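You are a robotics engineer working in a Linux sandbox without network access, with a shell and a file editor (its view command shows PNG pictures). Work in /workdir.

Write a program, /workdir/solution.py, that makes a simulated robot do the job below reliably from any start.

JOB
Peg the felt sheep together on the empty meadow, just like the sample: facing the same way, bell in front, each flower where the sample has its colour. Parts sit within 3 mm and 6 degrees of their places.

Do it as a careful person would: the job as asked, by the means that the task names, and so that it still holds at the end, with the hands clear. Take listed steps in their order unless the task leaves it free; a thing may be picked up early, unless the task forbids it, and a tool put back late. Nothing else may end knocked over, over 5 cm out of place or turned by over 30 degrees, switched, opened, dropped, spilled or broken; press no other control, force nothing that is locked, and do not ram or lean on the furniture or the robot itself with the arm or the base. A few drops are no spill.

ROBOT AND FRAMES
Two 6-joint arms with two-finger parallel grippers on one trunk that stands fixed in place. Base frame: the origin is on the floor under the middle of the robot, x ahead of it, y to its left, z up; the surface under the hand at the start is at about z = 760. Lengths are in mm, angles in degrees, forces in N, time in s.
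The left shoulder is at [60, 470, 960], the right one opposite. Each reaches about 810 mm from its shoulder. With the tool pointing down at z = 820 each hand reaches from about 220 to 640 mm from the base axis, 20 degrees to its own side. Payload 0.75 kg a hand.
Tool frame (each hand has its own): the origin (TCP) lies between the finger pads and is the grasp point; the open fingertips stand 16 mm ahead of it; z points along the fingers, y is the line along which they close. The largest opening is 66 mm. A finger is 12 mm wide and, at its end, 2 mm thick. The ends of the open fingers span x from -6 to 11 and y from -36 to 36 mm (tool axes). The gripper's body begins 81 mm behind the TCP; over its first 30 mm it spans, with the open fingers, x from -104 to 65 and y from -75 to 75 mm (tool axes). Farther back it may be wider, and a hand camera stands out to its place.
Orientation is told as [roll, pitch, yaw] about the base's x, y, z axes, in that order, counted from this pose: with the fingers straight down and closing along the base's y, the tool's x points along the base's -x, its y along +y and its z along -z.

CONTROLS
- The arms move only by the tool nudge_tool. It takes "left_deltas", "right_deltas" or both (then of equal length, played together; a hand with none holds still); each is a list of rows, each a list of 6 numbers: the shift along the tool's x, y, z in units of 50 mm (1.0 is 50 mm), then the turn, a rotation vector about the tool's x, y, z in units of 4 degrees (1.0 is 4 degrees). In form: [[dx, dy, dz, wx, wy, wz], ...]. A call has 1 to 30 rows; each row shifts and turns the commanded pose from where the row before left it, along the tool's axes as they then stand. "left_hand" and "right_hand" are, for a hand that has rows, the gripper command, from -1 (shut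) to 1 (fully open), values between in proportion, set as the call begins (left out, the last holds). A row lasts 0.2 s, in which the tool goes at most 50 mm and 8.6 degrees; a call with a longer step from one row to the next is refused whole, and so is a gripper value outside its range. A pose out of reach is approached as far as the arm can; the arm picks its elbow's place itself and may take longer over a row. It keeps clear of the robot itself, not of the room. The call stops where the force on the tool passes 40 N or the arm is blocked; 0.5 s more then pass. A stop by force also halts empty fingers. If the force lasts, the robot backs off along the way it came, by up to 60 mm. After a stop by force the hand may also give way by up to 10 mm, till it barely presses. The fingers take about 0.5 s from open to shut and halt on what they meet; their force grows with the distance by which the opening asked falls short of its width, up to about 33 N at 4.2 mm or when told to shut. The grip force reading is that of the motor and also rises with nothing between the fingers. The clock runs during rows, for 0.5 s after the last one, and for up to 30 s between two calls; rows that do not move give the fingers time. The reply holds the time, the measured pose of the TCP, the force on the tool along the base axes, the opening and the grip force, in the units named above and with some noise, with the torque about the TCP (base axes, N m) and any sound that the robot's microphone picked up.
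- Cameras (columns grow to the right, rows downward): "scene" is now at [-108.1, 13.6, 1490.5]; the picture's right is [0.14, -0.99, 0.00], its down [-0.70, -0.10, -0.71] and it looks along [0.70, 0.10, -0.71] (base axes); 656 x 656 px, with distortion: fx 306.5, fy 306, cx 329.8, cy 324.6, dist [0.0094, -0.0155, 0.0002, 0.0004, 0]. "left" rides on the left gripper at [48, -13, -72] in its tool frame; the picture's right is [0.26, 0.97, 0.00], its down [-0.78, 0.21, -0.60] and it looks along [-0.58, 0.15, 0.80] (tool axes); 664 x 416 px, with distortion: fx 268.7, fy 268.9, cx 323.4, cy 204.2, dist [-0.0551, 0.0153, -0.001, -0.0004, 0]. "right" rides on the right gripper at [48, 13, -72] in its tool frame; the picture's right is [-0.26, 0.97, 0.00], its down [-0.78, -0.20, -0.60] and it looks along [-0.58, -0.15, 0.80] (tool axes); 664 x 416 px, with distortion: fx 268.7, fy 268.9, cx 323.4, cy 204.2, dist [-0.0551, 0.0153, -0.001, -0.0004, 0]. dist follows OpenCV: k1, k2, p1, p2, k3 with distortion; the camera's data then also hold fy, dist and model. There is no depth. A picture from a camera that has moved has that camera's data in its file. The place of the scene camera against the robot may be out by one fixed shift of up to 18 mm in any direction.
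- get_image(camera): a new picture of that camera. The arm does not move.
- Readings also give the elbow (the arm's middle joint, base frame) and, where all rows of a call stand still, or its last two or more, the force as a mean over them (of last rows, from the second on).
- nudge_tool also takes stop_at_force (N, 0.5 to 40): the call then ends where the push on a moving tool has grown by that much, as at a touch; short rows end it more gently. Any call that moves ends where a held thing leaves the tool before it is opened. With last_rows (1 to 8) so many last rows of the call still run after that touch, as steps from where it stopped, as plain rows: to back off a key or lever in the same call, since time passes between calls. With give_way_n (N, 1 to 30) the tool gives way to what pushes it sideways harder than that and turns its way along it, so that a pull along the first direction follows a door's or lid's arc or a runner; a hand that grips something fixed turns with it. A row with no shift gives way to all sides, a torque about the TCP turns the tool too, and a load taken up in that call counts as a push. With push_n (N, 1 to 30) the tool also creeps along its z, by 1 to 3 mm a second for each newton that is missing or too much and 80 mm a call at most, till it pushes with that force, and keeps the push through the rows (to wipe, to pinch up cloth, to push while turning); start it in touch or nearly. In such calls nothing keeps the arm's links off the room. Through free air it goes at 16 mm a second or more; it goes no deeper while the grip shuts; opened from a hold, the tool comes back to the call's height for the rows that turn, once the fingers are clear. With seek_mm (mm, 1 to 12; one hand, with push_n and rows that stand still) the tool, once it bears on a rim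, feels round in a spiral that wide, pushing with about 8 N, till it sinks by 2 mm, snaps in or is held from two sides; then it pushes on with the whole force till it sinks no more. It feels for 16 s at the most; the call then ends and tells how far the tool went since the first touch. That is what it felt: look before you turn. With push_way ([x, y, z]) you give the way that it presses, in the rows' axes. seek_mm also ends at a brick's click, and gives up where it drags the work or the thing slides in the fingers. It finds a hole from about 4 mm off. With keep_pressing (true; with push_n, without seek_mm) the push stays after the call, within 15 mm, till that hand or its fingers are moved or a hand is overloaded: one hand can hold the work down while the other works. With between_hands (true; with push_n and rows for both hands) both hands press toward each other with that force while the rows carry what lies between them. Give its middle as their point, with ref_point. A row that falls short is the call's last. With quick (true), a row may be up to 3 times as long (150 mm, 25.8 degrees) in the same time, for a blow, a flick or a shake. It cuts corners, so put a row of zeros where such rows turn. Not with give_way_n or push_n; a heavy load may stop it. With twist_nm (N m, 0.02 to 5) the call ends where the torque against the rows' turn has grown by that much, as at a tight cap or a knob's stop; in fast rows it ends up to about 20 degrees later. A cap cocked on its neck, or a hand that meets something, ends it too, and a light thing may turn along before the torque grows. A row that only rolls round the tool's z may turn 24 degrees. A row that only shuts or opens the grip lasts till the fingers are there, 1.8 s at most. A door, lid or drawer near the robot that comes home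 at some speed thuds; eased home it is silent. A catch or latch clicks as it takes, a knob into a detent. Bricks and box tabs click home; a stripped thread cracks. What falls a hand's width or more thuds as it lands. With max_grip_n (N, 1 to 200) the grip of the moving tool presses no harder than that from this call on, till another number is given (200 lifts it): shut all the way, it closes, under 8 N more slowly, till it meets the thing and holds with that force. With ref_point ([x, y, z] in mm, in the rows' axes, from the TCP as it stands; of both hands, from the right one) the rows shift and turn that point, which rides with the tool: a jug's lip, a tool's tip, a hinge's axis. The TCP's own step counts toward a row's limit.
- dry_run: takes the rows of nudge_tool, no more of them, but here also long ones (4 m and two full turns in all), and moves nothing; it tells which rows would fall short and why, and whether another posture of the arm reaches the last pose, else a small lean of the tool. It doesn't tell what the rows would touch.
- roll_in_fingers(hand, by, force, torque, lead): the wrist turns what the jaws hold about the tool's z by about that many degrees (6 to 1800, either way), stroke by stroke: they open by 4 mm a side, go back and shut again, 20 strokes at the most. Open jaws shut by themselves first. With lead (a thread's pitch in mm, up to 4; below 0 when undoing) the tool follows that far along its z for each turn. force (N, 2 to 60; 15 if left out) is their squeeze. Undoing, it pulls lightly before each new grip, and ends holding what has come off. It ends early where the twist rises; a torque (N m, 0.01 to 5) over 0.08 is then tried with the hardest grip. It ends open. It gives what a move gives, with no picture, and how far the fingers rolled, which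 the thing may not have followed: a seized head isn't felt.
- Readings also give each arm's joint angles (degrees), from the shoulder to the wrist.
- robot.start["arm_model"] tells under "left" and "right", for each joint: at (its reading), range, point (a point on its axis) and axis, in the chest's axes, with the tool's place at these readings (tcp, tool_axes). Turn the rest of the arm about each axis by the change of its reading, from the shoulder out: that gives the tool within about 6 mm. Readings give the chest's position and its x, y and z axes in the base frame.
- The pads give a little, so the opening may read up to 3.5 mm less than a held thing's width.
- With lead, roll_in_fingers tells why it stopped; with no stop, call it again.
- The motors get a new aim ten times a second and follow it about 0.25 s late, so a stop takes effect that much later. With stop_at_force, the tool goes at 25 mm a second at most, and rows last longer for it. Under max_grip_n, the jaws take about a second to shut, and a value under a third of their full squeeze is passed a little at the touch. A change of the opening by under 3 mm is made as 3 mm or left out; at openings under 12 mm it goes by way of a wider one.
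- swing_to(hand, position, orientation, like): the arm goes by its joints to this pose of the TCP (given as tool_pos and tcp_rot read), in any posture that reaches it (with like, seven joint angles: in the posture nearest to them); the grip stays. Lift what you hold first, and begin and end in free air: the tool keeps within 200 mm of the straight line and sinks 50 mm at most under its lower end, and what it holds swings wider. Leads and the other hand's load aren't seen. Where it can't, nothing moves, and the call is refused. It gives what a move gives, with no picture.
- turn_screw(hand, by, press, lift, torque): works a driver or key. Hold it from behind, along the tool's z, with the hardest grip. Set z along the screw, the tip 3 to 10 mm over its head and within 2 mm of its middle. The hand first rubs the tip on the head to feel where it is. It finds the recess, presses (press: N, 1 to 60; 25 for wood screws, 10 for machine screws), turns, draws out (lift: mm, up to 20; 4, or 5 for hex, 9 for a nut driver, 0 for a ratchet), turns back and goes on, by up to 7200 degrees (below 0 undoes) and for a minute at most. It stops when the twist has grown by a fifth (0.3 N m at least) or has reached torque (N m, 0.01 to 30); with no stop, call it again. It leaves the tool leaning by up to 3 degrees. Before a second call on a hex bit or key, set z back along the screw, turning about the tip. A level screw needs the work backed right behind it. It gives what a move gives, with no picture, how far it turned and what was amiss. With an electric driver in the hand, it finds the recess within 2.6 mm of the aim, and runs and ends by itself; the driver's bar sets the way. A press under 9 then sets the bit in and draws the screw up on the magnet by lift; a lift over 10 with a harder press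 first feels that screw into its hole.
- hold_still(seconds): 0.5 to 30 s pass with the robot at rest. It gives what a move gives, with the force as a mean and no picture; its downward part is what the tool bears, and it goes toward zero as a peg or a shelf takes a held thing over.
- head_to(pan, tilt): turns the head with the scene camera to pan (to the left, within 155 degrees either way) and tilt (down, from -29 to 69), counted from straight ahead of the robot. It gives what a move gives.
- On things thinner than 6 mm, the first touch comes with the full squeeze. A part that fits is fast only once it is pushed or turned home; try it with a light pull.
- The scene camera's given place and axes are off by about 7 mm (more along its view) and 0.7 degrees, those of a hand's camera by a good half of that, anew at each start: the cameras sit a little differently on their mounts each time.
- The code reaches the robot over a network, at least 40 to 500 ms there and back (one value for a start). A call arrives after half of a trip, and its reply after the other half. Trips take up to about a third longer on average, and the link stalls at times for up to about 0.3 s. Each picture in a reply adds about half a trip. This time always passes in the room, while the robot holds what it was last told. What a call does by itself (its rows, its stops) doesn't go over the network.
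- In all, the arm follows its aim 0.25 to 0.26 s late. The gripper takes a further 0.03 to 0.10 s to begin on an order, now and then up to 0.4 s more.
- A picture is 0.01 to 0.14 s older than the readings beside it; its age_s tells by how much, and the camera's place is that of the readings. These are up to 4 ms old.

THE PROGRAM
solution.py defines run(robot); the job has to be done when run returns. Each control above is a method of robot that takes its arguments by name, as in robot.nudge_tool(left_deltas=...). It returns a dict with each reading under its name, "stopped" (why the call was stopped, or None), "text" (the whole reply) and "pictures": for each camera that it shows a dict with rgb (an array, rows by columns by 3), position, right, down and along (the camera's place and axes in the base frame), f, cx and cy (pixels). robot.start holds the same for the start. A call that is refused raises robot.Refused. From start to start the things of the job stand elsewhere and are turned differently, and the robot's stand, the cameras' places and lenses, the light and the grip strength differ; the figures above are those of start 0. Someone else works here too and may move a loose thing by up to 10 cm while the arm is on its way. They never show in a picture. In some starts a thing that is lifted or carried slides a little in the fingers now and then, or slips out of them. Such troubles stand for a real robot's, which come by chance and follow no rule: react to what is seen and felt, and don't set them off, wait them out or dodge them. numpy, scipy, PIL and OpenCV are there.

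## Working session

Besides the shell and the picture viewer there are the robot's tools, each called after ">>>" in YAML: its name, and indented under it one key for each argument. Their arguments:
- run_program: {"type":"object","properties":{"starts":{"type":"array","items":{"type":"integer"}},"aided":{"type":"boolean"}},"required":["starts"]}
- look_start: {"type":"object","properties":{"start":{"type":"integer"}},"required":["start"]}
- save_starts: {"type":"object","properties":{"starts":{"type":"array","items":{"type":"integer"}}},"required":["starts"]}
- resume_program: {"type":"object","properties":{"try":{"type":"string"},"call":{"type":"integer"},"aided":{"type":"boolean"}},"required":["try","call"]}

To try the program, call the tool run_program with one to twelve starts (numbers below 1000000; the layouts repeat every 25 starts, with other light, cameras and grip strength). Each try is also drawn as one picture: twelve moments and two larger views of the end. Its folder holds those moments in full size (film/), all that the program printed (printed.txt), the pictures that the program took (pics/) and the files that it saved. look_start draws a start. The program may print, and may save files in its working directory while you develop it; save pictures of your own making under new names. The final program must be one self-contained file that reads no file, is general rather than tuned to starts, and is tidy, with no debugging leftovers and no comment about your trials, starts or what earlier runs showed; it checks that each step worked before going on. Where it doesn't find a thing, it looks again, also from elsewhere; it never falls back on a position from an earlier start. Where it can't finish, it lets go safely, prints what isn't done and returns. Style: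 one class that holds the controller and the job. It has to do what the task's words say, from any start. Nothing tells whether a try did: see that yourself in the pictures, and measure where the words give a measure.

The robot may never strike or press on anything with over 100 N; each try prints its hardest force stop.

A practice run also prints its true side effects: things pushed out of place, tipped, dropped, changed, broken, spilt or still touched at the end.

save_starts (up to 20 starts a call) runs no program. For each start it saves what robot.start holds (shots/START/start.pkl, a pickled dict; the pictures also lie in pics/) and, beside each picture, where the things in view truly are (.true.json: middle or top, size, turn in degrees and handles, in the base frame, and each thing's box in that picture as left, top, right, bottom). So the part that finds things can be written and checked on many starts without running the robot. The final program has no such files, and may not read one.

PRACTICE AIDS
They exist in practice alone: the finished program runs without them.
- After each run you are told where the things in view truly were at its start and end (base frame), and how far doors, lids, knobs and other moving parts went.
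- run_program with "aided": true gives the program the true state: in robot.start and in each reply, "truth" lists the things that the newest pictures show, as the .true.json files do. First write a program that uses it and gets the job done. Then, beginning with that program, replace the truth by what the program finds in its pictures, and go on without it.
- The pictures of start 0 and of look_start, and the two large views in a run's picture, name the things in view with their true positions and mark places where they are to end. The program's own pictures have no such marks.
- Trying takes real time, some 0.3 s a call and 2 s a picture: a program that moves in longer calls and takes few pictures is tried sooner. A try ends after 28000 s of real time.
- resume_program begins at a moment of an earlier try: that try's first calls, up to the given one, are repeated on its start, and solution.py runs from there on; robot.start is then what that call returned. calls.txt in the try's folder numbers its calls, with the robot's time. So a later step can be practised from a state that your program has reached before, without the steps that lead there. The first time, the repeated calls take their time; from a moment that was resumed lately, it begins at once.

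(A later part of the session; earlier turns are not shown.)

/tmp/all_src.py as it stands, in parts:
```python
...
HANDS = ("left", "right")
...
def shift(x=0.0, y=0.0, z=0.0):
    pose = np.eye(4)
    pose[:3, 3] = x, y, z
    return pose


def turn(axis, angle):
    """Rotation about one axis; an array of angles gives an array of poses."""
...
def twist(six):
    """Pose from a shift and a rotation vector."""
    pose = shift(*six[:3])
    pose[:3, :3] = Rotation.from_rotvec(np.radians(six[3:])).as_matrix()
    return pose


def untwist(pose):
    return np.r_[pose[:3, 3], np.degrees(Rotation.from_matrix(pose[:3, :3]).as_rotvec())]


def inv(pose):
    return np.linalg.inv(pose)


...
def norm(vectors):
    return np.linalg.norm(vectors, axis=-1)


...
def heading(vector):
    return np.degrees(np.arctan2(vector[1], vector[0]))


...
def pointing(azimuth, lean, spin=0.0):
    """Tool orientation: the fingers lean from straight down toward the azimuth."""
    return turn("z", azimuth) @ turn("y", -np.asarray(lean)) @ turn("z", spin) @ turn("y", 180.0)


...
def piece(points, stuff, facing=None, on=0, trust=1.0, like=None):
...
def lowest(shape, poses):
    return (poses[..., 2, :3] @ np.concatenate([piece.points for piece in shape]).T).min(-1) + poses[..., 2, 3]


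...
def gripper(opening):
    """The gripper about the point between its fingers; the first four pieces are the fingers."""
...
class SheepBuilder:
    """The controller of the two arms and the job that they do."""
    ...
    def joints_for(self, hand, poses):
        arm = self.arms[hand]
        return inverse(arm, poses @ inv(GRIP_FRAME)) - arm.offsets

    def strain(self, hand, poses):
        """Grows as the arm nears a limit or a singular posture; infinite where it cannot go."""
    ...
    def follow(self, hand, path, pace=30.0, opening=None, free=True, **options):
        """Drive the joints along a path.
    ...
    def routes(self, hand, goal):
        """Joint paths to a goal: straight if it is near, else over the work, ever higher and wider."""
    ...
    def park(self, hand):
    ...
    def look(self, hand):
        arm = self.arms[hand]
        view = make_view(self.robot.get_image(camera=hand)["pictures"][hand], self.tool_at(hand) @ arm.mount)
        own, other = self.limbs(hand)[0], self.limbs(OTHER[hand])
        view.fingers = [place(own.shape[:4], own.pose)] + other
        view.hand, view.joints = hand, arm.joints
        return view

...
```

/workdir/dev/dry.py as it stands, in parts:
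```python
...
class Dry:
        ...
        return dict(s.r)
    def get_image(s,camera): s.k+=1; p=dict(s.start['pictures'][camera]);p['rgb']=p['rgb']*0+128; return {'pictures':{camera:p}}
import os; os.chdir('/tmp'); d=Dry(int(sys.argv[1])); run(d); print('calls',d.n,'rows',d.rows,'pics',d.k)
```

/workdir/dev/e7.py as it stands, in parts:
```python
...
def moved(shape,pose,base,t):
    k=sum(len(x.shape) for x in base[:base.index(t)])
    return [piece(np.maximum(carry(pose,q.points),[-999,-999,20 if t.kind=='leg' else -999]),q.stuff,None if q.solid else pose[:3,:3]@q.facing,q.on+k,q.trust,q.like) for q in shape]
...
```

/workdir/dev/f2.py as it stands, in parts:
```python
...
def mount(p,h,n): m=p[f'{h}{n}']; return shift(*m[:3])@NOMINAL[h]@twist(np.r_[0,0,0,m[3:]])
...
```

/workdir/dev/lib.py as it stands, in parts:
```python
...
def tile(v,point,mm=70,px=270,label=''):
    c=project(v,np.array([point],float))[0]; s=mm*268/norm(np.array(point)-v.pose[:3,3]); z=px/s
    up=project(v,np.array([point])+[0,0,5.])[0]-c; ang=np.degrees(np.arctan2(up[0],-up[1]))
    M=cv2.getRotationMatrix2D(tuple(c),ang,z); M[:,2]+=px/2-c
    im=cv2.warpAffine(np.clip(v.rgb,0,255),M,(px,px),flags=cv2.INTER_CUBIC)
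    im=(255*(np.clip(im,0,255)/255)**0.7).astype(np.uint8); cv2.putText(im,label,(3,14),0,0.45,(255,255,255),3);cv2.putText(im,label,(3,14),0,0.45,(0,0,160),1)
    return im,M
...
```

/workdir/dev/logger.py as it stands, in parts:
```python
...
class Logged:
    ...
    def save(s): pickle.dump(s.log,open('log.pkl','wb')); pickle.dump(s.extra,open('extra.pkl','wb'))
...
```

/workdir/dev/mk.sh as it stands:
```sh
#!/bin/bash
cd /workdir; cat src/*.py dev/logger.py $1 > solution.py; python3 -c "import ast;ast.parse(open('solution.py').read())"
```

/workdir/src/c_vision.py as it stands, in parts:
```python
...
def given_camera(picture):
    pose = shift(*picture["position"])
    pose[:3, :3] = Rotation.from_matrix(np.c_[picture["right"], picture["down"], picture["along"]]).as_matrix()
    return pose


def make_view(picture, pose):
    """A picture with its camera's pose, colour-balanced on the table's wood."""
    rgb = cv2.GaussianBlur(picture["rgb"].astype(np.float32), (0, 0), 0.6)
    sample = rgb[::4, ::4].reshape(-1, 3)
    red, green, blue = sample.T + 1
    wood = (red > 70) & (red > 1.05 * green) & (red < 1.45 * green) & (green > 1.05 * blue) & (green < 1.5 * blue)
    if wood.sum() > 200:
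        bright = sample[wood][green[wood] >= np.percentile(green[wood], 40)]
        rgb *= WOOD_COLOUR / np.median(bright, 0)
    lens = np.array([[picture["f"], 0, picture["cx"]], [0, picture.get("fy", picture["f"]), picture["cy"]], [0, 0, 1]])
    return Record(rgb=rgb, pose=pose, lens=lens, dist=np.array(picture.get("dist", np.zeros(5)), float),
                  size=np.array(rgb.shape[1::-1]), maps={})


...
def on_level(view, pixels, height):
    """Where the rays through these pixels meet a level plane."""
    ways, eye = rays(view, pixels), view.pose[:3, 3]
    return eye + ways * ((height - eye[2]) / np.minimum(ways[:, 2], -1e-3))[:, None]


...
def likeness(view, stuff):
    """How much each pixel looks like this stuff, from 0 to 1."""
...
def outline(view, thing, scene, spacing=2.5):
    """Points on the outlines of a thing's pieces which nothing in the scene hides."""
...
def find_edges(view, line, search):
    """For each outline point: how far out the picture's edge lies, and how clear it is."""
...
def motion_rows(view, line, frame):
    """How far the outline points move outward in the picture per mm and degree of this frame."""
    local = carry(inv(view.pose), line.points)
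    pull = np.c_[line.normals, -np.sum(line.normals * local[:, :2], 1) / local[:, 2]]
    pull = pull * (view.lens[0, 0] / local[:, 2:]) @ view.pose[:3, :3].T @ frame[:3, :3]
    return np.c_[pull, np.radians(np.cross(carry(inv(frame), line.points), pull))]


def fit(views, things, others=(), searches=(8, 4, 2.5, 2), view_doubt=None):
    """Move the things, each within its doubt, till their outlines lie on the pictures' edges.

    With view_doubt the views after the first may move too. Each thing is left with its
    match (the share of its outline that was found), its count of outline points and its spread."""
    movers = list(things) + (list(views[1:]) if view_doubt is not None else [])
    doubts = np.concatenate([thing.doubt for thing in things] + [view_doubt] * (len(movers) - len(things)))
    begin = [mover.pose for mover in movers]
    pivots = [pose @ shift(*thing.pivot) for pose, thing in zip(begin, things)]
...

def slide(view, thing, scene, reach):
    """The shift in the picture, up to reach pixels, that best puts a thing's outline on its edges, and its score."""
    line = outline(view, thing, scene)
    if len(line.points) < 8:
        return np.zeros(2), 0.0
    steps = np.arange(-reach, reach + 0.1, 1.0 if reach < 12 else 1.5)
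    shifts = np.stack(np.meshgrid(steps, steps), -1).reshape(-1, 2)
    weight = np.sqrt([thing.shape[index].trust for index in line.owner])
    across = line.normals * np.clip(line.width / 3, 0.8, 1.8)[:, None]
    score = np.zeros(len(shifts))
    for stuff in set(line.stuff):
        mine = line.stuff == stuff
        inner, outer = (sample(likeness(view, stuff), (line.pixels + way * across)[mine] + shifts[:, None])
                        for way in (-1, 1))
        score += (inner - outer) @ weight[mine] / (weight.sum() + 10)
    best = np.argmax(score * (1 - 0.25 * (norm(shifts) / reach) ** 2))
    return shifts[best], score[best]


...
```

View /workdir/runs/012_start20/pics/000_scene.png

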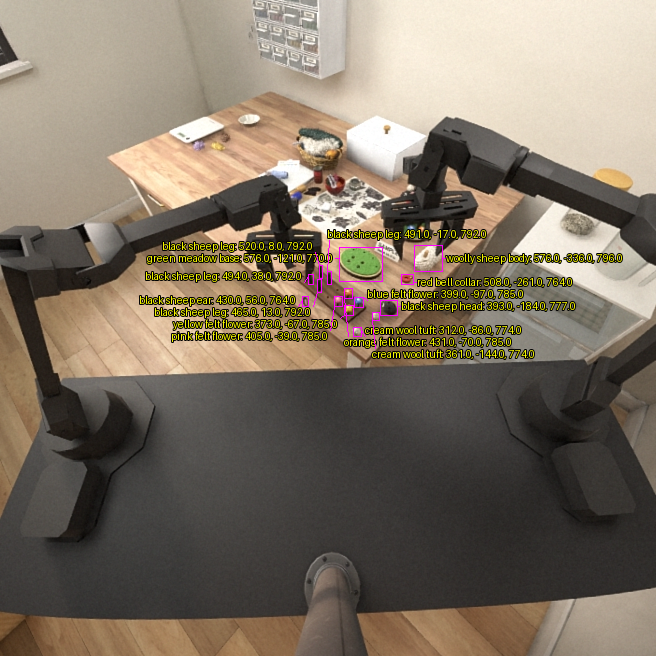

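View /workdir/runs/012_start20/pics/000_right.png

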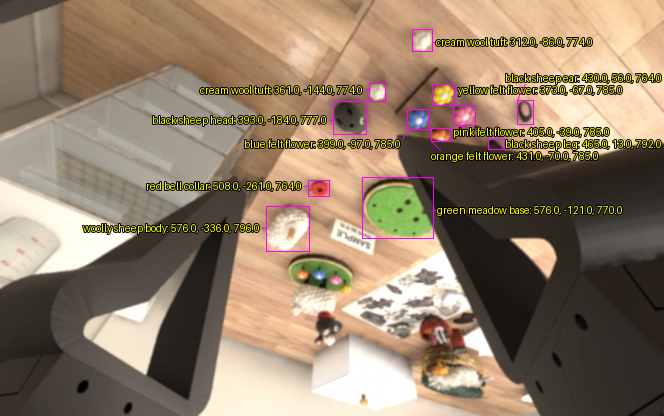

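```bash
cd /workdir; python3 - <<'E'
s=open('src/c_vision.py').read()
a=s.index('def fit(');b=s.index('def slide(')
s=s[:a]+'''def fit(views, things, others=(), searches=(8, 4, 2.5, 2), rig=None):
    """Move the things, each within its doubt, till their outlines lie on the pictures' edges.

    A rig moves the views too: it has a doubt for each of its numbers, and gives the views' poses from them.
    Each thing is left with its match (the share of its outline that was found), its count of outline points
    and its spread."""
    doubts = np.concatenate([thing.doubt for thing in things] + ([rig.doubt] if rig else []))
    begin = [thing.pose for thing in things]
    pivots = [thing.pose @ shift(*thing.pivot) for thing in things]
    state, own = np.zeros(len(doubts)), 6 * len(things)
    if rig:
        nudged = [rig.poses(0.01 * step) for step in np.eye(len(rig.doubt))]
        levers = [np.array([untwist(inv(pose) @ moved[v]) for moved in nudged]).T / 0.01
                  for v, pose in enumerate(rig.poses(state[own:]))]
    for search in searches:
        rows, notes = [np.zeros((0, len(state)))], [np.zeros((0, 5))]
        for v, view in enumerate(views):
            scene = list(things) + list(others) + list(view.fingers)
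            for t, thing in enumerate(things):
                line = outline(view, thing, scene)
                if len(line.points):
                    block = np.zeros((len(line.points), len(state)))
                    block[:, 6 * t:6 * t + 6] = motion_rows(view, line, pivots[t] @ twist(state[6 * t:6 * t + 6]))
                    if rig:
                        block[:, own:] = -motion_rows(view, line, view.pose) @ levers[v]
                    trust = np.array([piece.trust for piece in thing.shape])[line.owner]
                    rows.append(block)
                    notes.append(np.stack([*find_edges(view, line, search), trust, np.full(len(block), t), line.owner], 1))
        rows = np.concatenate(rows)
        offsets, clear, trust, owners, pieces = np.concatenate(notes).T
        step = np.zeros(len(state))
        for slack in np.geomspace(search, max(search / 4, 0.7), 5):
            weight = clear * trust / (1 + ((offsets - rows @ step) / slack) ** 2 * np.minimum(trust, 1)) ** 2
            normal = rows.T @ (rows * weight[:, None]) + np.diag(doubts ** -2.0)
            step = np.linalg.solve(normal, rows.T @ (weight * offsets) - state / doubts ** 2)
        state += step
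        for t, thing in enumerate(things):
            thing.pose = pivots[t] @ twist(state[6 * t:6 * t + 6]) @ inv(pivots[t]) @ begin[t]
        if rig:
            rig.state = state[own:]
            for view, pose in zip(views, rig.poses(rig.state)):
                view.pose = pose
    found = np.minimum(2 * clear, 1) * (np.abs(offsets - rows @ step) * np.sqrt(np.minimum(trust, 1)) < 1.3)
    spread = np.linalg.inv(normal)
    for t, thing in enumerate(things):
        mine = owners == t
        thing.count = int(mine.sum())
        thing.match = float(found[mine].sum() / max(thing.count, 1))
        thing.found = np.bincount(pieces[mine].astype(int), found[mine], len(thing.shape))
        thing.seen = np.bincount(pieces[mine].astype(int), minlength=len(thing.shape))
        thing.spread = spread[6 * t:6 * t + 6, 6 * t:6 * t + 6]
        thing.moved = state[6 * t:6 * t + 6]


def loose_rig(views, centre, doubt):
    """A rig in which each view but the first may shift, and turn about a centre."""
    begin = [view.pose for view in views]
    return Record(doubt=np.tile(doubt, len(views) - 1), poses=lambda state: begin[:1] + [
        shift(*centre) @ twist(six) @ shift(*-centre) @ pose for six, pose in zip(state.reshape(-1, 6), begin[1:])])


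'''+s[b:]
s=s.replace("size=np.array(rgb.shape[1::-1]), maps={})","size=np.array(rgb.shape[1::-1]), maps={}, fingers=[])")
open('src/c_vision.py','w').write(s)
E
cat > dev/e8.py <<'E'
def green_spots(view):
    mask=cv2.morphologyEx((likeness(view,'grass')>.4).astype(np.uint8),cv2.MORPH_CLOSE,np.ones((3,3)))
    count,labels=cv2.connectedComponents(mask);out=[]
    for k in range(1,count):
        px=np.argwhere(labels==k)[:,::-1]
        if len(px)<25: continue
        P=on_level(view,px,780)[:,:2];c=P.mean(0);r=2*np.sqrt(np.linalg.eigvalsh(np.cov(P.T)))
        area=cv2.contourArea(cv2.convexHull(P.astype(np.float32)))
        if 150<c[0]<900 and abs(c[1])<550: out.append((norm(r-[52,70]),c,r,area))
    return sorted(out,key=lambda x:x[0])
SURVEY=[(0,5,0,330,-130,-60),(0,35,0,260,0,0),(40,22,30,280,0,0),(-40,22,-30,280,0,0),(0,15,70,310,-60,0),(0,15,-70,310,-60,0)]
def survey_pose(b,h,M,da,lean,spin,dist,ax,ay):
    arm=b.arms[h];a=heading(M-arm.shoulder);side=1 if h=='left' else -1
    pose=pointing(a+da*side,lean,spin*side);t=M+[ax,ay*-side,0]
    pose[:3,3]=t-pose[:3,:3]@(turn('y',-22)[:3,2]*dist+arm.mount[:3,3])
    pose[2,3]+=max(0,940-lowest(gripper(66.),pose))
    for back in range(0,400,10):
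        p=shift(*(turn('z',a)[:3,0]*-back))@pose
        if b.strain(h,p)<1.0: return p
def run(robot):
    R=Logged(robot); b=SheepBuilder(R)
    try:
        b.park('left');b.park('right')
        R.head_to(pan=0,tilt=45)
        p=R.get_image(camera='scene')['pictures']['scene'];g=green_spots(make_view(p,given_camera(p)));print(g)
        M=np.r_[g[0][1],780]
        for h in HANDS:
            b.look(h)
            for s in SURVEY:
                p=survey_pose(b,h,M,*s)
                if p is None: print('none',s);continue
                b.follow(h,next(b.routes(h,b.joints_for(h,p))),45.);print(h,p[:3,3],b.arms[h].joints);b.look(h)
            b.park(h)
    except Trouble as e: print('TROUBLE',e)
    finally: R.save()
E
dev/mk.sh dev/e8.py; sed -i "s/    def get_image(s,camera): s.k+=1; p=dict(s.start\['pictures'\]\[camera\]);p\['rgb'\]=p\['rgb'\]\*0+128; return/    def head_to(s,**k): return dict(s.r)\n    def get_image(s,camera): s.k+=1; p=dict(s.start['pictures'][camera]); return/" dev/dry.py; for n in 0 5 11 20; do python3 dev/dry.py $n; done
```

```text
[(np.float64(1.3874841410854852), array([530.53, -56.45]), array([50.95, 69.1 ]), 10714.42275119152), (np.float64(59.60852091285075), array([ 638.62, -248.08]), array([14.16, 23.94]), 815.6283010835759)]
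left [ 344.67   85.55 1006.76] [53.64 21.31 71.05 -0.48 82.66  5.47]
left [447.02  56.49 955.97] [46.57 22.48 85.66  1.57 36.87 -2.59]
left [391.57 -42.09 962.96] [ 62.5   49.41  33.18 -17.79  84.42  84.  ]
left [541.35  86.81 962.96] [ 33.09  52.88  26.53  17.91  87.7  -83.81]
left [363.61 -29.89 979.15] [59.41 39.04 47.83 -2.94 78.42 81.42]
left [478.45  41.1  985.47] [ 45.78  44.28  37.1    0.63  83.64 -72.42]
right [ 335.23 -191.15 1006.76] [45.53  4.27 95.18 -0.38 75.56  4.29]
right [ 434.06 -158.54  955.97] [ 39.33   8.53 106.5    2.28  30.01  -3.6 ]
right [405.87 -40.81 962.96] [ 57.26  31.75  64.96 -19.1   71.54  90.17]
right [ 554.11 -173.56  962.96] [ 25.08  38.13  53.88  18.71  76.08 -88.86]
right [361.2  -69.98 979.15] [53.96 19.29 80.63 -3.57 65.48 83.72]
right [ 466.67 -154.24  985.47] [ 37.81  21.82  75.5    0.98  67.71 -73.76]
calls 19 rows 409 pics 15
[(np.float64(2.3121721192296016), array([408.28, -26.95]), array([50.57, 68.18]), 10478.441085995339), (np.float64(18.025116317323356), array([ 649.08, -113.18]), array([37.43, 59.39]), 5509.78616901231)]
left [ 232.47  121.05 1006.76] [64.02  3.82 95.8  -0.81 75.45  9.22]
left [338.65  95.03 955.97] [ 52.87   5.21 111.02   2.49  28.81  -3.9 ]
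left [283.46 -12.71 962.96] [ 71.55  27.62  71.93 -19.56  69.07  91.8 ]
left [458.85  81.29 962.96] [ 38.12  33.32  62.32  19.16  72.84 -90.69]
left [245.24  12.01 979.15] [69.07 18.02 82.59 -3.99 64.87 85.34]
left [367.63  68.99 985.47] [ 52.59  19.9   78.5    0.67  66.61 -72.56]
right [ 227.71 -172.3  1006.76] [ 60.97  -4.95 106.24  -0.83  73.77   9.35]
right [ 332.06 -144.92  955.97] [ 49.44  -2.24 120.35   3.02  26.95  -4.65]
right [282.87 -34.31 962.96] [ 69.99  19.4   85.02 -20.56  65.02  95.19]
right [ 452.83 -137.8   962.96] [ 33.45  24.36  77.23  20.16  67.74 -94.32]
right [243.25 -60.19 979.15] [67.25  9.59 94.73 -4.5  61.26 87.1 ]
right [ 362.33 -123.8   985.47] [ 48.9   11.11  91.4    0.85  62.52 -73.21]
calls 20 rows 402 pics 15
[(np.float64(3.1425420535686226), array([583.4 ,  10.33]), array([50.16, 67.45]), 10337.222760486442), (np.float64(17.85725888958742), array([ 710.02, -214.68]), array([36.1 , 61.87]), 6060.850154094398)]
left [ 388.06  145.   1006.76] [44.83 17.77 76.43 -0.31 80.81  3.58]
left [486.88 112.38 955.97] [39.61 20.72 88.45  1.64 35.85 -2.7 ]
left [451.24   1.24 962.96] [ 55.56  49.61  32.78 -17.79  84.6   83.93]
left [576.87 153.85 962.96] [ 25.91  47.88  36.04  18.08  83.48 -85.45]
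left [414.06  23.81 979.15] [52.24 34.59 55.64 -2.92 75.05 81.34]
left [519.5  108.12 985.47] [ 38.24  39.01  46.67   0.8   79.34 -73.09]
right [ 389.73 -125.76 1006.76] [46.36 20.93 71.62 -0.33 82.45  3.84]
right [489.16 -93.82 955.97] [40.93 23.28 84.37  1.53 37.36 -2.55]
right [443.7    9.75 962.96] [ 56.73  51.72  28.77 -17.72  86.39  83.25]
right [ 572.67 -140.06  962.96] [ 27.28  49.68  32.66  18.    84.95 -84.85]
right [414.38  -5.55 979.15] [53.31 38.83 48.2  -2.83 78.23 80.97]
right [521.66 -87.52 985.47] [ 39.69  44.41  36.85   0.75  83.76 -72.85]
calls 20 rows 423 pics 15
[(np.float64(7.3505492057999975), array([ 562.16, -120.91]), array([47.55, 64.15]), 9131.4559701822), (np.float64(49.712350117113374), array([ 688.5 , -303.39]), array([19.86, 32.08]), 1769.0031587118283)]
left [ 378.36   22.45 1006.76] [54.69 40.53 38.72 -0.44 95.76  5.  ]
left [481.48  -5.94 955.97] [48.21 36.78 61.64  1.12 46.6  -1.94]
left [378.26 -49.78 962.96] [ 63.93  49.05  33.9  -17.81  84.08  84.13]
left [531.2   75.37 962.96] [ 34.49  52.39  27.54  17.92  87.21 -83.98]
left [363.55 -53.61 979.15] [60.52 46.64 33.97 -2.81 84.65 80.79]
left [473.64  22.12 985.47] [ 47.35  49.6   27.14   0.59  88.27 -72.22]
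right [ 358.82 -247.73 1006.76] [36.72  0.7  99.67 -0.17 74.64  1.95]
right [ 454.75 -211.42  955.97] [ 32.74   6.03 109.93   2.44  29.08  -3.83]
right [440.08 -91.26 962.96] [ 51.23  28.61  70.29 -19.45  69.63  91.41]
right [ 572.33 -239.94  962.96] [ 18.12  34.45  60.38  19.05  73.55 -90.26]
right [ 392.   -121.97  979.15] [47.31 15.5  86.35 -3.59 63.54 83.69]
right [ 487.26 -217.64  985.47] [ 30.47  18.1   81.25   1.23  65.7  -74.7 ]
calls 21 rows 415 pics 15
```

>>> run_program:
  starts: [0,1,2,3,4,5,6,7,8,9,10,11]
  aided: true

```text
start 0: the program ran to its end; ended at 99 s after 36 calls; force stops 0; side effects: none; picture: runs/013_start0/film.png
truly, at the start (base frame, mm): green meadow base middle [534.0, -56.0, 770.0], turned 136.0 degrees; black sheep leg middle [460.0, 104.0, 792.0], turned -135.0 degrees; black sheep leg middle [489.0, 76.0, 792.0], turned -135.0 degrees; black sheep leg middle [433.0, 77.0, 792.0], turned -135.0 degrees; black sheep leg middle [462.0, 49.0, 792.0], turned -135.0 degrees; yellow felt flower middle [347.0, -9.0, 785.0], turned -135.0 degrees; pink felt flower middle [377.0, 21.0, 785.0], turned -135.0 degrees; blue felt flower middle [375.0, -37.0, 785.0], turned -135.0 degrees; orange felt flower middle [405.0, -8.0, 785.0], turned -135.0 degrees; woolly sheep body middle [606.0, 47.0, 796.0], turned 158.0 degrees; red bell collar middle [313.0, -58.0, 764.0], turned 144.0 degrees; black sheep head middle [416.0, -115.0, 777.0], turned 145.0 degrees; black sheep ear middle [525.0, 167.0, 764.0], turned -151.0 degrees; black sheep ear middle [590.0, 193.0, 764.0], turned -115.0 degrees; cream wool tuft middle [563.0, 128.0, 774.0], turned 61.0 degrees; cream wool tuft middle [498.0, -168.0, 774.0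], turned -28.0 degrees
truly, at the end (base frame, mm): green meadow base middle [534.0, -56.0, 770.0], turned 136.0 degrees; black sheep leg middle [460.0, 104.0, 792.0], turned -135.0 degrees; black sheep leg middle [489.0, 76.0, 792.0], turned -135.0 degrees; black sheep leg middle [433.0, 77.0, 792.0], turned -135.0 degrees; black sheep leg middle [462.0, 49.0, 792.0], turned -135.0 degrees; yellow felt flower middle [347.0, -9.0, 785.0], turned -135.0 degrees; pink felt flower middle [377.0, 21.0, 785.0], turned -135.0 degrees; blue felt flower middle [375.0, -37.0, 785.0], turned -135.0 degrees; orange felt flower middle [405.0, -8.0, 785.0], turned -135.0 degrees; woolly sheep body middle [606.0, 47.0, 796.0], turned 158.0 degrees; red bell collar middle [313.0, -58.0, 764.0], turned 144.0 degrees; black sheep head middle [416.0, -115.0, 777.0], turned 145.0 degrees; black sheep ear middle [525.0, 167.0, 764.0], turned -151.0 degrees; black sheep ear middle [590.0, 193.0, 764.0], turned -115.0 degrees; cream wool tuft middle [563.0, 128.0, 774.0], turned 61.0 degrees; cream wool tuft middle [498.0, -168.0, 774.0], turned -28.0 degrees
[(np.float64(1.2175849963887453), array([529.79, -58.23]), array([51.2 , 69.08]), 10739.238318301086), (np.float64(6.502991919416127), array([ 657.84, -257.2 ]), array([48.08, 75.19]), 9464.63619259419)]
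left [ 344.14   83.91 1006.76] [54.12 21.84 70.54 -0.7  83.14  5.82]
left [446.56  54.91 955.97] [46.65 22.81 85.48  1.61 37.19 -2.48]
left [390.87 -43.53 962.96] [ 62.85  50.59  30.11 -17.99  86.02  83.5 ]
left [534.32  92.47 962.96] [ 32.89  47.84  35.87  18.2   83.44 -84.8 ]
left [362.94 -31.41 979.15] [59.7  38.99 47.5  -3.1  78.72 81.11]
left [477.95  39.3  985.47] [ 45.74  45.57  35.59   0.81  84.11 -72.2 ]
right [ 334.39 -192.84 1006.76] [45.7   3.73 95.91 -0.88 75.8   4.52]
right [ 433.19 -160.19  955.97] [ 38.99   8.39 106.49   2.11  30.49  -3.69]
right [405.16 -42.42 962.96] [ 57.48  31.54  65.46 -19.32  71.28  90.1 ]
right [ 553.22 -175.38  962.96] [ 24.53  37.96  54.69  19.23  75.5  -88.79]
right [360.44 -71.61 979.15] [54.1  18.59 81.51 -3.9  64.81 83.62]
right [ 465.8  -156.02  985.47] [ 37.53  21.64  75.77   1.31  68.1  -73.9 ]

start 1: the program ran to its end; ended at 102 s after 35 calls; force stops 0; side effects: none; picture: runs/013_start1/film.png
truly, at the start (base frame, mm): green meadow base middle [581.0, -22.0, 770.0], turned -126.0 degrees; black sheep leg middle [464.0, 97.0, 792.0], turned -139.0 degrees; black sheep leg middle [490.0, 66.0, 792.0], turned -139.0 degrees; black sheep leg middle [435.0, 72.0, 792.0], turned -139.0 degrees; black sheep leg middle [461.0, 41.0, 792.0], turned -139.0 degrees; yellow felt flower middle [343.0, -8.0, 785.0], turned -139.0 degrees; pink felt flower middle [374.0, 20.0, 785.0], turned -139.0 degrees; blue felt flower middle [369.0, -38.0, 785.0], turned -139.0 degrees; orange felt flower middle [401.0, -11.0, 785.0], turned -139.0 degrees; woolly sheep body middle [487.0, -194.0, 796.0], turned -141.0 degrees; red bell collar middle [456.0, -79.0, 764.0], turned -167.0 degrees; black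 sheep head middle [294.0, -46.0, 777.0], turned -55.0 degrees; black sheep ear middle [576.0, 210.0, 764.0], turned -28.0 degrees; black sheep ear middle [587.0, -173.0, 764.0], turned -53.0 degrees; cream wool tuft middle [636.0, 176.0, 774.0], turned -77.0 degrees; cream wool tuft middle [422.0, -119.0, 774.0], turned 74.0 degrees
truly, at the end (base frame, mm): green meadow base middle [581.0, -22.0, 770.0], turned -126.0 degrees; black sheep leg middle [464.0, 97.0, 792.0], turned -139.0 degrees; black sheep leg middle [490.0, 66.0, 792.0], turned -139.0 degrees; black sheep leg middle [435.0, 72.0, 792.0], turned -139.0 degrees; black sheep leg middle [461.0, 41.0, 792.0], turned -139.0 degrees; yellow felt flower middle [343.0, -8.0, 785.0], turned -139.0 degrees; pink felt flower middle [374.0, 20.0, 785.0], turned -139.0 degrees; blue felt flower middle [369.0, -38.0, 785.0], turned -139.0 degrees; orange felt flower middle [401.0, -11.0, 785.0], turned -139.0 degrees; woolly sheep body middle [487.0, -194.0, 796.0], turned -141.0 degrees; red bell collar middle [456.0, -79.0, 764.0], turned -167.0 degrees; black sheep head middle [294.0, -46.0, 777.0], turned -55.0 degrees; black sheep ear middle [576.0, 210.0, 764.0], turned -28.0 degrees; black sheep ear middle [587.0, -173.0, 764.0], turned -53.0 degrees; cream wool tuft middle [636.0, 176.0, 774.0], turned -77.0 degrees; cream wool tuft middle [422.0, -119.0, 774.0], turned 74.0 degrees
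[(np.float64(3.966565163230601), array([569.16,  -1.06]), array([50.18, 66.48]), 10067.127092419862), (np.float64(4.488480476832887), array([ 708.44, -194.84]), array([47.66, 68.86]), 8419.637050195597)]
left [ 375.8   135.28 1006.76] [47.18 17.73 76.87 -0.71 80.76  4.02]
left [475.34 103.47 955.97] [40.87 20.41 89.02  1.7  35.81 -2.69]
left [436.81  -6.71 962.96] [ 57.43  48.89  33.87 -18.01  84.28  84.01]
left [573.72 135.79 962.96] [ 27.23  52.39  27.19  18.03  87.19 -83.49]
left [400.21  15.26 979.15] [54.18 33.37 57.18 -3.11 73.9  81.1 ]
left [507.82  96.8  985.47] [ 39.55  38.47  47.67   0.89  79.   -72.79]
right [ 375.61 -137.25 1006.76] [47.02 17.38 77.61 -0.68 80.41  4.2 ]
right [ 475.09 -105.36  955.97] [40.77 20.2  89.4   1.51 35.7  -2.69]
right [444.18  11.68 962.96] [ 57.07  54.04  23.91 -17.72  88.86  82.41]
right [ 573.38 -137.92  962.96] [ 27.07  50.68  29.81  18.11  86.02 -83.78]
right [400.17 -17.12 979.15] [54.1  33.17 58.02 -3.2  73.73 81.42]
right [507.57 -98.92 985.47] [ 39.41  38.31  48.39   1.01  78.49 -73.  ]

start 2: the program ran to its end; ended at 105 s after 35 calls; force stops 0; side effects: none; picture: runs/013_start2/film.png
truly, at the start (base frame, mm): green meadow base middle [577.0, -51.0, 770.0], turned -140.0 degrees; black sheep leg middle [460.0, 104.0, 792.0], turned -135.0 degrees; black sheep leg middle [489.0, 76.0, 792.0], turned -135.0 degrees; black sheep leg middle [433.0, 77.0, 792.0], turned -135.0 degrees; black sheep leg middle [462.0, 49.0, 792.0], turned -135.0 degrees; yellow felt flower middle [347.0, -9.0, 785.0], turned -135.0 degrees; pink felt flower middle [377.0, 21.0, 785.0], turned -135.0 degrees; blue felt flower middle [375.0, -37.0, 785.0], turned -135.0 degrees; orange felt flower middle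 [405.0, -8.0, 785.0], turned -135.0 degrees; woolly sheep body middle [542.0, -238.0, 796.0], turned -6.0 degrees; red bell collar middle [468.0, -143.0, 764.0], turned -104.0 degrees; black sheep head middle [416.0, -102.0, 777.0], turned -131.0 degrees; black sheep ear middle [355.0, -94.0, 764.0], turned 136.0 degrees; black sheep ear middle [298.0, -39.0, 764.0], turned 4.0 degrees; cream wool tuft middle [402.0, 112.0, 774.0], turned -159.0 degrees; cream wool tuft middle [557.0, 69.0, 774.0], turned 34.0 degrees
truly, at the end (base frame, mm): green meadow base middle [577.0, -51.0, 770.0], turned -140.0 degrees; black sheep leg middle [460.0, 104.0, 792.0], turned -135.0 degrees; black sheep leg middle [489.0, 76.0, 792.0], turned -135.0 degrees; black sheep leg middle [433.0, 77.0, 792.0], turned -135.0 degrees; black sheep leg middle [462.0, 49.0, 792.0], turned -135.0 degrees; yellow felt flower middle [347.0, -9.0, 785.0], turned -135.0 degrees; pink felt flower middle [377.0, 21.0, 785.0], turned -135.0 degrees; blue felt flower middle [375.0, -37.0, 785.0], turned -135.0 degrees; orange felt flower middle [405.0, -8.0, 785.0], turned -135.0 degrees; woolly sheep body middle [542.0, -238.0, 796.0], turned -6.0 degrees; red bell collar middle [468.0, -143.0, 764.0], turned -104.0 degrees; black sheep head middle [416.0, -102.0, 777.0], turned -131.0 degrees; black sheep ear middle [355.0, -94.0, 764.0], turned 136.0 degrees; black sheep ear middle [298.0, -39.0, 764.0], turned 4.0 degrees; cream wool tuft middle [402.0, 112.0, 774.0], turned -159.0 degrees; cream wool tuft middle [557.0, 69.0, 774.0], turned 34.0 degrees
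[(np.float64(2.7247178894457504), array([556.07, -42.95]), array([49.95, 68.2 ]), 10303.802388268214), (np.float64(4.742470145982704), array([ 678.58, -192.39]), array([47.3 , 70.61]), 8360.868162089027)]
left [ 367.03   96.78 1006.76] [51.02 22.79 69.3  -0.79 83.6   5.02]
left [468.18  66.61 955.97] [44.26 24.   83.3   1.49 38.   -2.3 ]
left [409.7  -26.89 962.96] [ 60.53  49.29  33.94 -18.11  84.05  84.2 ]
left [554.29 107.81 962.96] [ 30.51  51.95  29.68  18.13  86.   -83.69]
left [388.19 -20.63 979.15] [57.27 40.28 44.88 -3.12 79.39 80.7 ]
left [500.14  54.83 985.47] [ 43.19  48.06  29.4    1.01  87.52 -72.39]
right [ 360.02 -176.98 1006.76] [45.12  9.54 88.64 -0.6  77.34  4.21]
right [ 458.57 -144.06  955.97] [38.7  13.7  99.4   1.71 32.3  -3.2 ]
right [431.58 -26.05 962.96] [ 56.11  38.83  52.53 -18.49  76.72  87.51]
right [ 578.46 -160.3   962.96] [ 24.98  47.76  36.58  18.3   83.3  -85.2 ]
right [386.61 -55.37 979.15] [52.86 24.05 73.18 -3.51 67.36 82.41]
right [ 491.22 -140.7   985.47] [ 37.23  28.1   66.14   0.92  71.26 -73.39]

start 3: the program ran to its end; ended at 114 s after 36 calls; force stops 0; side effects: none; picture: runs/013_start3/film.png
truly, at the start (base frame, mm): green meadow base middle [575.0, -43.0, 770.0], turned -147.0 degrees; black sheep leg middle [482.0, 142.0, 792.0], turned -132.0 degrees; black sheep leg middle [511.0, 115.0, 792.0], turned -132.0 degrees; black sheep leg middle [456.0, 114.0, 792.0], turned -132.0 degrees; black sheep leg middle [486.0, 87.0, 792.0], turned -132.0 degrees; yellow felt flower middle [375.0, 23.0, 785.0], turned -132.0 degrees; pink felt flower middle [403.0, 54.0, 785.0], turned -132.0 degrees; blue felt flower middle [405.0, -4.0, 785.0], turned -132.0 degrees; orange felt flower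 middle [433.0, 27.0, 785.0], turned -132.0 degrees; woolly sheep body middle [484.0, -189.0, 796.0], turned -136.0 degrees; red bell collar middle [368.0, -56.0, 764.0], turned -47.0 degrees; black sheep head middle [412.0, -123.0, 777.0], turned 72.0 degrees; black sheep ear middle [470.0, -94.0, 764.0], turned -139.0 degrees; black sheep ear middle [488.0, 22.0, 764.0], turned 123.0 degrees; cream wool tuft middle [665.0, 36.0, 774.0], turned 173.0 degrees; cream wool tuft middle [547.0, -233.0, 774.0], turned 92.0 degrees
truly, at the end (base frame, mm): green meadow base middle [575.0, -43.0, 770.0], turned -147.0 degrees; black sheep leg middle [482.0, 142.0, 792.0], turned -132.0 degrees; black sheep leg middle [511.0, 115.0, 792.0], turned -132.0 degrees; black sheep leg middle [456.0, 114.0, 792.0], turned -132.0 degrees; black sheep leg middle [486.0, 87.0, 792.0], turned -132.0 degrees; yellow felt flower middle [375.0, 23.0, 785.0], turned -132.0 degrees; pink felt flower middle [403.0, 54.0, 785.0], turned -132.0 degrees; blue felt flower middle [405.0, -4.0, 785.0], turned -132.0 degrees; orange felt flower middle [433.0, 27.0, 785.0], turned -132.0 degrees; woolly sheep body middle [484.0, -189.0, 796.0], turned -136.0 degrees; red bell collar middle [368.0, -56.0, 764.0], turned -47.0 degrees; black sheep head middle [412.0, -123.0, 777.0], turned 72.0 degrees; black sheep ear middle [470.0, -94.0, 764.0], turned -139.0 degrees; black sheep ear middle [488.0, 22.0, 764.0], turned 123.0 degrees; cream wool tuft middle [665.0, 36.0, 774.0], turned 173.0 degrees; cream wool tuft middle [547.0, -233.0, 774.0], turned 92.0 degrees
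[(np.float64(2.795881775344968), array([570.17, -22.96]), array([50.48, 67.65]), 10315.400879675642), (np.float64(7.239561572574683), array([ 659.99, -253.15]), array([44.76, 70.06]), 8840.807278632652)]
left [ 378.45  114.72 1006.76] [48.8  21.14 71.4  -0.8  82.77  4.6 ]
left [478.6   83.55 955.97] [42.28 23.2  84.85  1.59 37.25 -2.2 ]
left [430.53 -18.82 962.96] [ 58.47  51.81  28.11 -17.9   86.7   83.3 ]
left [563.26 127.66 962.96] [ 28.21  49.22  32.91  18.32  85.   -84.89]
left [401.59  -4.31 979.15] [55.28 38.14 49.62 -3.12 76.9  80.99]
left [510.91  74.91 985.47] [ 41.06  44.69  37.     0.79  83.4  -72.6 ]
right [ 374.78 -157.57 1006.76] [45.19 14.59 81.43 -0.6  79.36  3.82]
right [ 473.57 -124.93  955.97] [39.32 17.89 93.16  1.81 34.58 -2.69]
right [445.53  -7.16 962.96] [ 55.74  46.63  38.2  -17.99  82.1   84.6 ]
right [ 578.56 -153.29  962.96] [ 25.88  49.33  33.7   18.11  84.18 -84.48]
right [400.82 -36.35 979.15] [52.72 29.48 64.09 -3.49 71.36 81.82]
right [ 506.19 -120.74  985.47] [ 37.95  33.57  55.69   1.08  75.81 -73.21]

start 4: the program ran to its end; ended at 99 s after 36 calls; force stops 0; side effects: none; picture: runs/013_start4/film.png
truly, at the start (base frame, mm): green meadow base middle [553.0, -30.0, 770.0], turned -131.0 degrees; black sheep leg middle [460.0, 104.0, 792.0], turned -135.0 degrees; black sheep leg middle [489.0, 76.0, 792.0], turned -135.0 degrees; black sheep leg middle [433.0, 77.0, 792.0], turned -135.0 degrees; black sheep leg middle [462.0, 49.0, 792.0], turned -135.0 degrees; yellow felt flower middle [347.0, -9.0, 785.0], turned -135.0 degrees; pink felt flower middle [377.0, 21.0, 785.0], turned -135.0 degrees; blue felt flower middle [375.0, -37.0, 785.0], turned -135.0 degrees; orange felt flower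 middle [405.0, -8.0, 785.0], turned -135.0 degrees; woolly sheep body middle [516.0, -191.0, 796.0], turned -137.0 degrees; red bell collar middle [444.0, -137.0, 764.0], turned 119.0 degrees; black sheep head middle [355.0, -109.0, 777.0], turned -159.0 degrees; black sheep ear middle [519.0, 190.0, 764.0], turned -86.0 degrees; black sheep ear middle [601.0, 86.0, 764.0], turned 17.0 degrees; cream wool tuft middle [530.0, 82.0, 774.0], turned -80.0 degrees; cream wool tuft middle [593.0, 178.0, 774.0], turned 88.0 degrees
truly, at the end (base frame, mm): green meadow base middle [553.0, -30.0, 770.0], turned -131.0 degrees; black sheep leg middle [460.0, 104.0, 792.0], turned -135.0 degrees; black sheep leg middle [489.0, 76.0, 792.0], turned -135.0 degrees; black sheep leg middle [433.0, 77.0, 792.0], turned -135.0 degrees; black sheep leg middle [462.0, 49.0, 792.0], turned -135.0 degrees; yellow felt flower middle [347.0, -9.0, 785.0], turned -135.0 degrees; pink felt flower middle [377.0, 21.0, 785.0], turned -135.0 degrees; blue felt flower middle [375.0, -37.0, 785.0], turned -135.0 degrees; orange felt flower middle [405.0, -8.0, 785.0], turned -135.0 degrees; woolly sheep body middle [516.0, -191.0, 796.0], turned -137.0 degrees; red bell collar middle [444.0, -137.0, 764.0], turned 119.0 degrees; black sheep head middle [355.0, -109.0, 777.0], turned -159.0 degrees; black sheep ear middle [519.0, 190.0, 764.0], turned -86.0 degrees; black sheep ear middle [601.0, 86.0, 764.0], turned 17.0 degrees; cream wool tuft middle [530.0, 82.0, 774.0], turned -80.0 degrees; cream wool tuft middle [593.0, 178.0, 774.0], turned 88.0 degrees
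[(np.float64(0.4269811728986062), array([583.27, -48.69]), array([52.39, 69.83]), 11084.487554160747), (np.float64(14.652793111349794), array([ 702.47, -280.8 ]), array([37.44, 68.36]), 6290.172600131482), (np.float64(59.64687334143867), array([ 774.5 , -272.66]), array([10.6 , 27.06]), 639.218059941195)]
left [ 392.56   89.78 1006.76] [49.16 27.55 61.39 -0.61 86.6   4.22]
left [493.09  58.99 955.97] [43.33 28.87 75.73  1.32 41.13 -2.19]
left [422.39 -21.64 962.96] [ 59.2   50.67  30.74 -18.1   85.37  83.62]
left [557.   123.12 962.96] [ 29.12  47.31  36.93  18.41  82.83 -85.1 ]
left [414.94 -28.64 979.15] [55.44 51.88 23.21 -2.8  89.94 79.9 ]
left [511.07  63.24 985.47] [ 41.76  47.37  30.52   0.91  86.54 -72.29]
right [ 384.82 -180.5  1006.76] [42.02 12.91 83.8  -0.4  78.58  2.9 ]
right [ 482.5  -146.53  955.97] [37.03 16.1  95.78  1.61 33.5  -2.49]
right [459.41 -27.7  962.96] [ 53.94  44.33  42.89 -18.19  80.47  85.61]
right [ 594.01 -172.98  962.96] [ 23.19  50.64  30.93  18.    85.91 -84.29]
right [413.46 -57.5  979.15] [50.57 27.43 67.71 -3.22 69.8  81.9 ]
right [ 515.21 -146.22  985.47] [ 35.29  31.51  60.02   1.    73.91 -73.39]

start 5: the program ran to its end; ended at 95 s after 36 calls; force stops 0; side effects: none; picture: runs/013_start5/film.png
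truly, at the start (base frame, mm): green meadow base middle [412.0, -42.0, 770.0], turned -92.0 degrees; black sheep leg middle [267.0, 3.0, 792.0], turned -92.0 degrees; black sheep leg middle [307.0, 2.0, 792.0], turned -92.0 degrees; black sheep leg middle [266.0, -35.0, 792.0], turned -92.0 degrees; black sheep leg middle [305.0, -36.0, 792.0], turned -92.0 degrees; yellow felt flower middle [262.0, -157.0, 785.0], turned -92.0 degrees; pink felt flower middle [263.0, -115.0, 785.0], turned -92.0 degrees; blue felt flower middle [302.0, -158.0, 785.0], turned -92.0 degrees; orange felt flower middle [303.0, -116.0, 785.0], turned -92.0 degrees; woolly sheep body middle [494.0, -195.0, 796.0], turned -86.0 degrees; red bell collar middle [387.0, -197.0, 764.0], turned 32.0 degrees; black sheep head middle [284.0, -226.0, 777.0], turned 142.0 degrees; black sheep ear middle [444.0, 101.0, 764.0], turned -64.0 degrees; black sheep ear middle [322.0, 159.0, 764.0], turned 24.0 degrees; cream wool tuft middle [410.0, 144.0, 774.0], turned 94.0 degrees; cream wool tuft middle [287.0, 89.0, 774.0], turned -75.0 degrees
truly, at the end (base frame, mm): green meadow base middle [412.0, -42.0, 770.0], turned -92.0 degrees; black sheep leg middle [267.0, 3.0, 792.0], turned -92.0 degrees; black sheep leg middle [307.0, 2.0, 792.0], turned -92.0 degrees; black sheep leg middle [266.0, -35.0, 792.0], turned -92.0 degrees; black sheep leg middle [305.0, -36.0, 792.0], turned -92.0 degrees; yellow felt flower middle [262.0, -157.0, 785.0], turned -92.0 degrees; pink felt flower middle [263.0, -115.0, 785.0], turned -92.0 degrees; blue felt flower middle [302.0, -158.0, 785.0], turned -92.0 degrees; orange felt flower middle [303.0, -116.0, 785.0], turned -92.0 degrees; woolly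 sheep body middle [494.0, -195.0, 796.0], turned -86.0 degrees; red bell collar middle [387.0, -197.0, 764.0], turned 32.0 degrees; black sheep head middle [284.0, -226.0, 777.0], turned 142.0 degrees; black sheep ear middle [444.0, 101.0, 764.0], turned -64.0 degrees; black sheep ear middle [322.0, 159.0, 764.0], turned 24.0 degrees; cream wool tuft middle [410.0, 144.0, 774.0], turned 94.0 degrees; cream wool tuft middle [287.0, 89.0, 774.0], turned -75.0 degrees
[(np.float64(1.9333228235052773), array([406.93, -26.88]), array([51.36, 68.18]), 10731.037008759624), (np.float64(4.411850340106105), array([ 653.65, -124.77]), array([47.59, 70.1 ]), 9067.290238702204)]
left [ 231.27  121.2  1006.76] [64.48  3.56 96.53 -1.51 75.31  9.39]
left [337.51  95.22 955.97] [ 52.56   5.32 111.02   2.61  28.99  -4.28]
left [282.14 -12.43 962.96] [ 72.15  27.85  71.79 -19.79  69.18  91.8 ]
left [457.69  81.27 962.96] [ 37.85  33.56  61.87  19.2   72.99 -90.3 ]
left [243.95  12.26 979.15] [69.45 17.23 83.25 -4.21 64.62 85.11]
left [366.44  69.02 985.47] [ 52.49  20.04  78.51   0.7   66.59 -72.49]
right [ 226.52 -172.33 1006.76] [ 61.41  -4.88 106.21  -1.5   74.19   9.7 ]
right [ 330.94 -145.    955.97] [ 49.68  -2.27 120.39   3.19  27.08  -4.71]
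right [281.53 -34.49 962.96] [ 70.2   19.34  85.39 -20.8   64.92  95.11]
right [ 451.7  -137.64  962.96] [ 33.23  24.59  77.05  20.41  67.74 -94.29]
right [241.97 -60.33 979.15] [67.6   8.79 95.26 -5.2  60.88 87.4 ]
right [ 361.17 -123.71  985.47] [ 48.8   11.56  91.31   1.21  62.59 -73.4 ]

start 6: the program ran to its end; ended at 106 s after 35 calls; force stops 0; side effects: none; picture: runs/013_start6/film.png
truly, at the start (base frame, mm): green meadow base middle [586.0, -19.0, 770.0], turned -142.0 degrees; black sheep leg middle [460.0, 104.0, 792.0], turned -135.0 degrees; black sheep leg middle [489.0, 76.0, 792.0], turned -135.0 degrees; black sheep leg middle [433.0, 77.0, 792.0], turned -135.0 degrees; black sheep leg middle [462.0, 49.0, 792.0], turned -135.0 degrees; yellow felt flower middle [347.0, -9.0, 785.0], turned -135.0 degrees; pink felt flower middle [377.0, 21.0, 785.0], turned -135.0 degrees; blue felt flower middle [375.0, -37.0, 785.0], turned -135.0 degrees; orange felt flower middle [405.0, -8.0, 785.0], turned -135.0 degrees; woolly sheep body middle [528.0, -202.0, 796.0], turned -144.0 degrees; red bell collar middle [500.0, -106.0, 764.0], turned 19.0 degrees; black sheep head middle [359.0, -112.0, 777.0], turned -81.0 degrees; black sheep ear middle [429.0, 138.0, 764.0], turned -77.0 degrees; black sheep ear middle [631.0, 117.0, 764.0], turned -127.0 degrees; cream wool tuft middle [666.0, 56.0, 774.0], turned -171.0 degrees; cream wool tuft middle [632.0, 184.0, 774.0], turned 158.0 degrees
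truly, at the end (base frame, mm): green meadow base middle [586.0, -19.0, 770.0], turned -142.0 degrees; black sheep leg middle [460.0, 104.0, 792.0], turned -135.0 degrees; black sheep leg middle [489.0, 76.0, 792.0], turned -135.0 degrees; black sheep leg middle [433.0, 77.0, 792.0], turned -135.0 degrees; black sheep leg middle [462.0, 49.0, 792.0], turned -135.0 degrees; yellow felt flower middle [347.0, -9.0, 785.0], turned -135.0 degrees; pink felt flower middle [377.0, 21.0, 785.0], turned -135.0 degrees; blue felt flower middle [375.0, -37.0, 785.0], turned -135.0 degrees; orange felt flower middle [405.0, -8.0, 785.0], turned -135.0 degrees; woolly sheep body middle [528.0, -202.0, 796.0], turned -144.0 degrees; red bell collar middle [500.0, -106.0, 764.0], turned 19.0 degrees; black sheep head middle [359.0, -112.0, 777.0], turned -81.0 degrees; black sheep ear middle [429.0, 138.0, 764.0], turned -77.0 degrees; black sheep ear middle [631.0, 117.0, 764.0], turned -127.0 degrees; cream wool tuft middle [666.0, 56.0, 774.0], turned -171.0 degrees; cream wool tuft middle [632.0, 184.0, 774.0], turned 158.0 degrees
[(np.float64(7.03282610970337), array([599.83,  -9.91]), array([47.24, 64.82]), 9238.846362586803), (np.float64(21.309559044106194), array([ 660.38, -260.42]), array([31.4 , 64.53]), 4765.527213272639)]
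left [ 404.97  125.17 1006.76] [45.48 23.86 67.32 -0.5  84.42  3.7 ]
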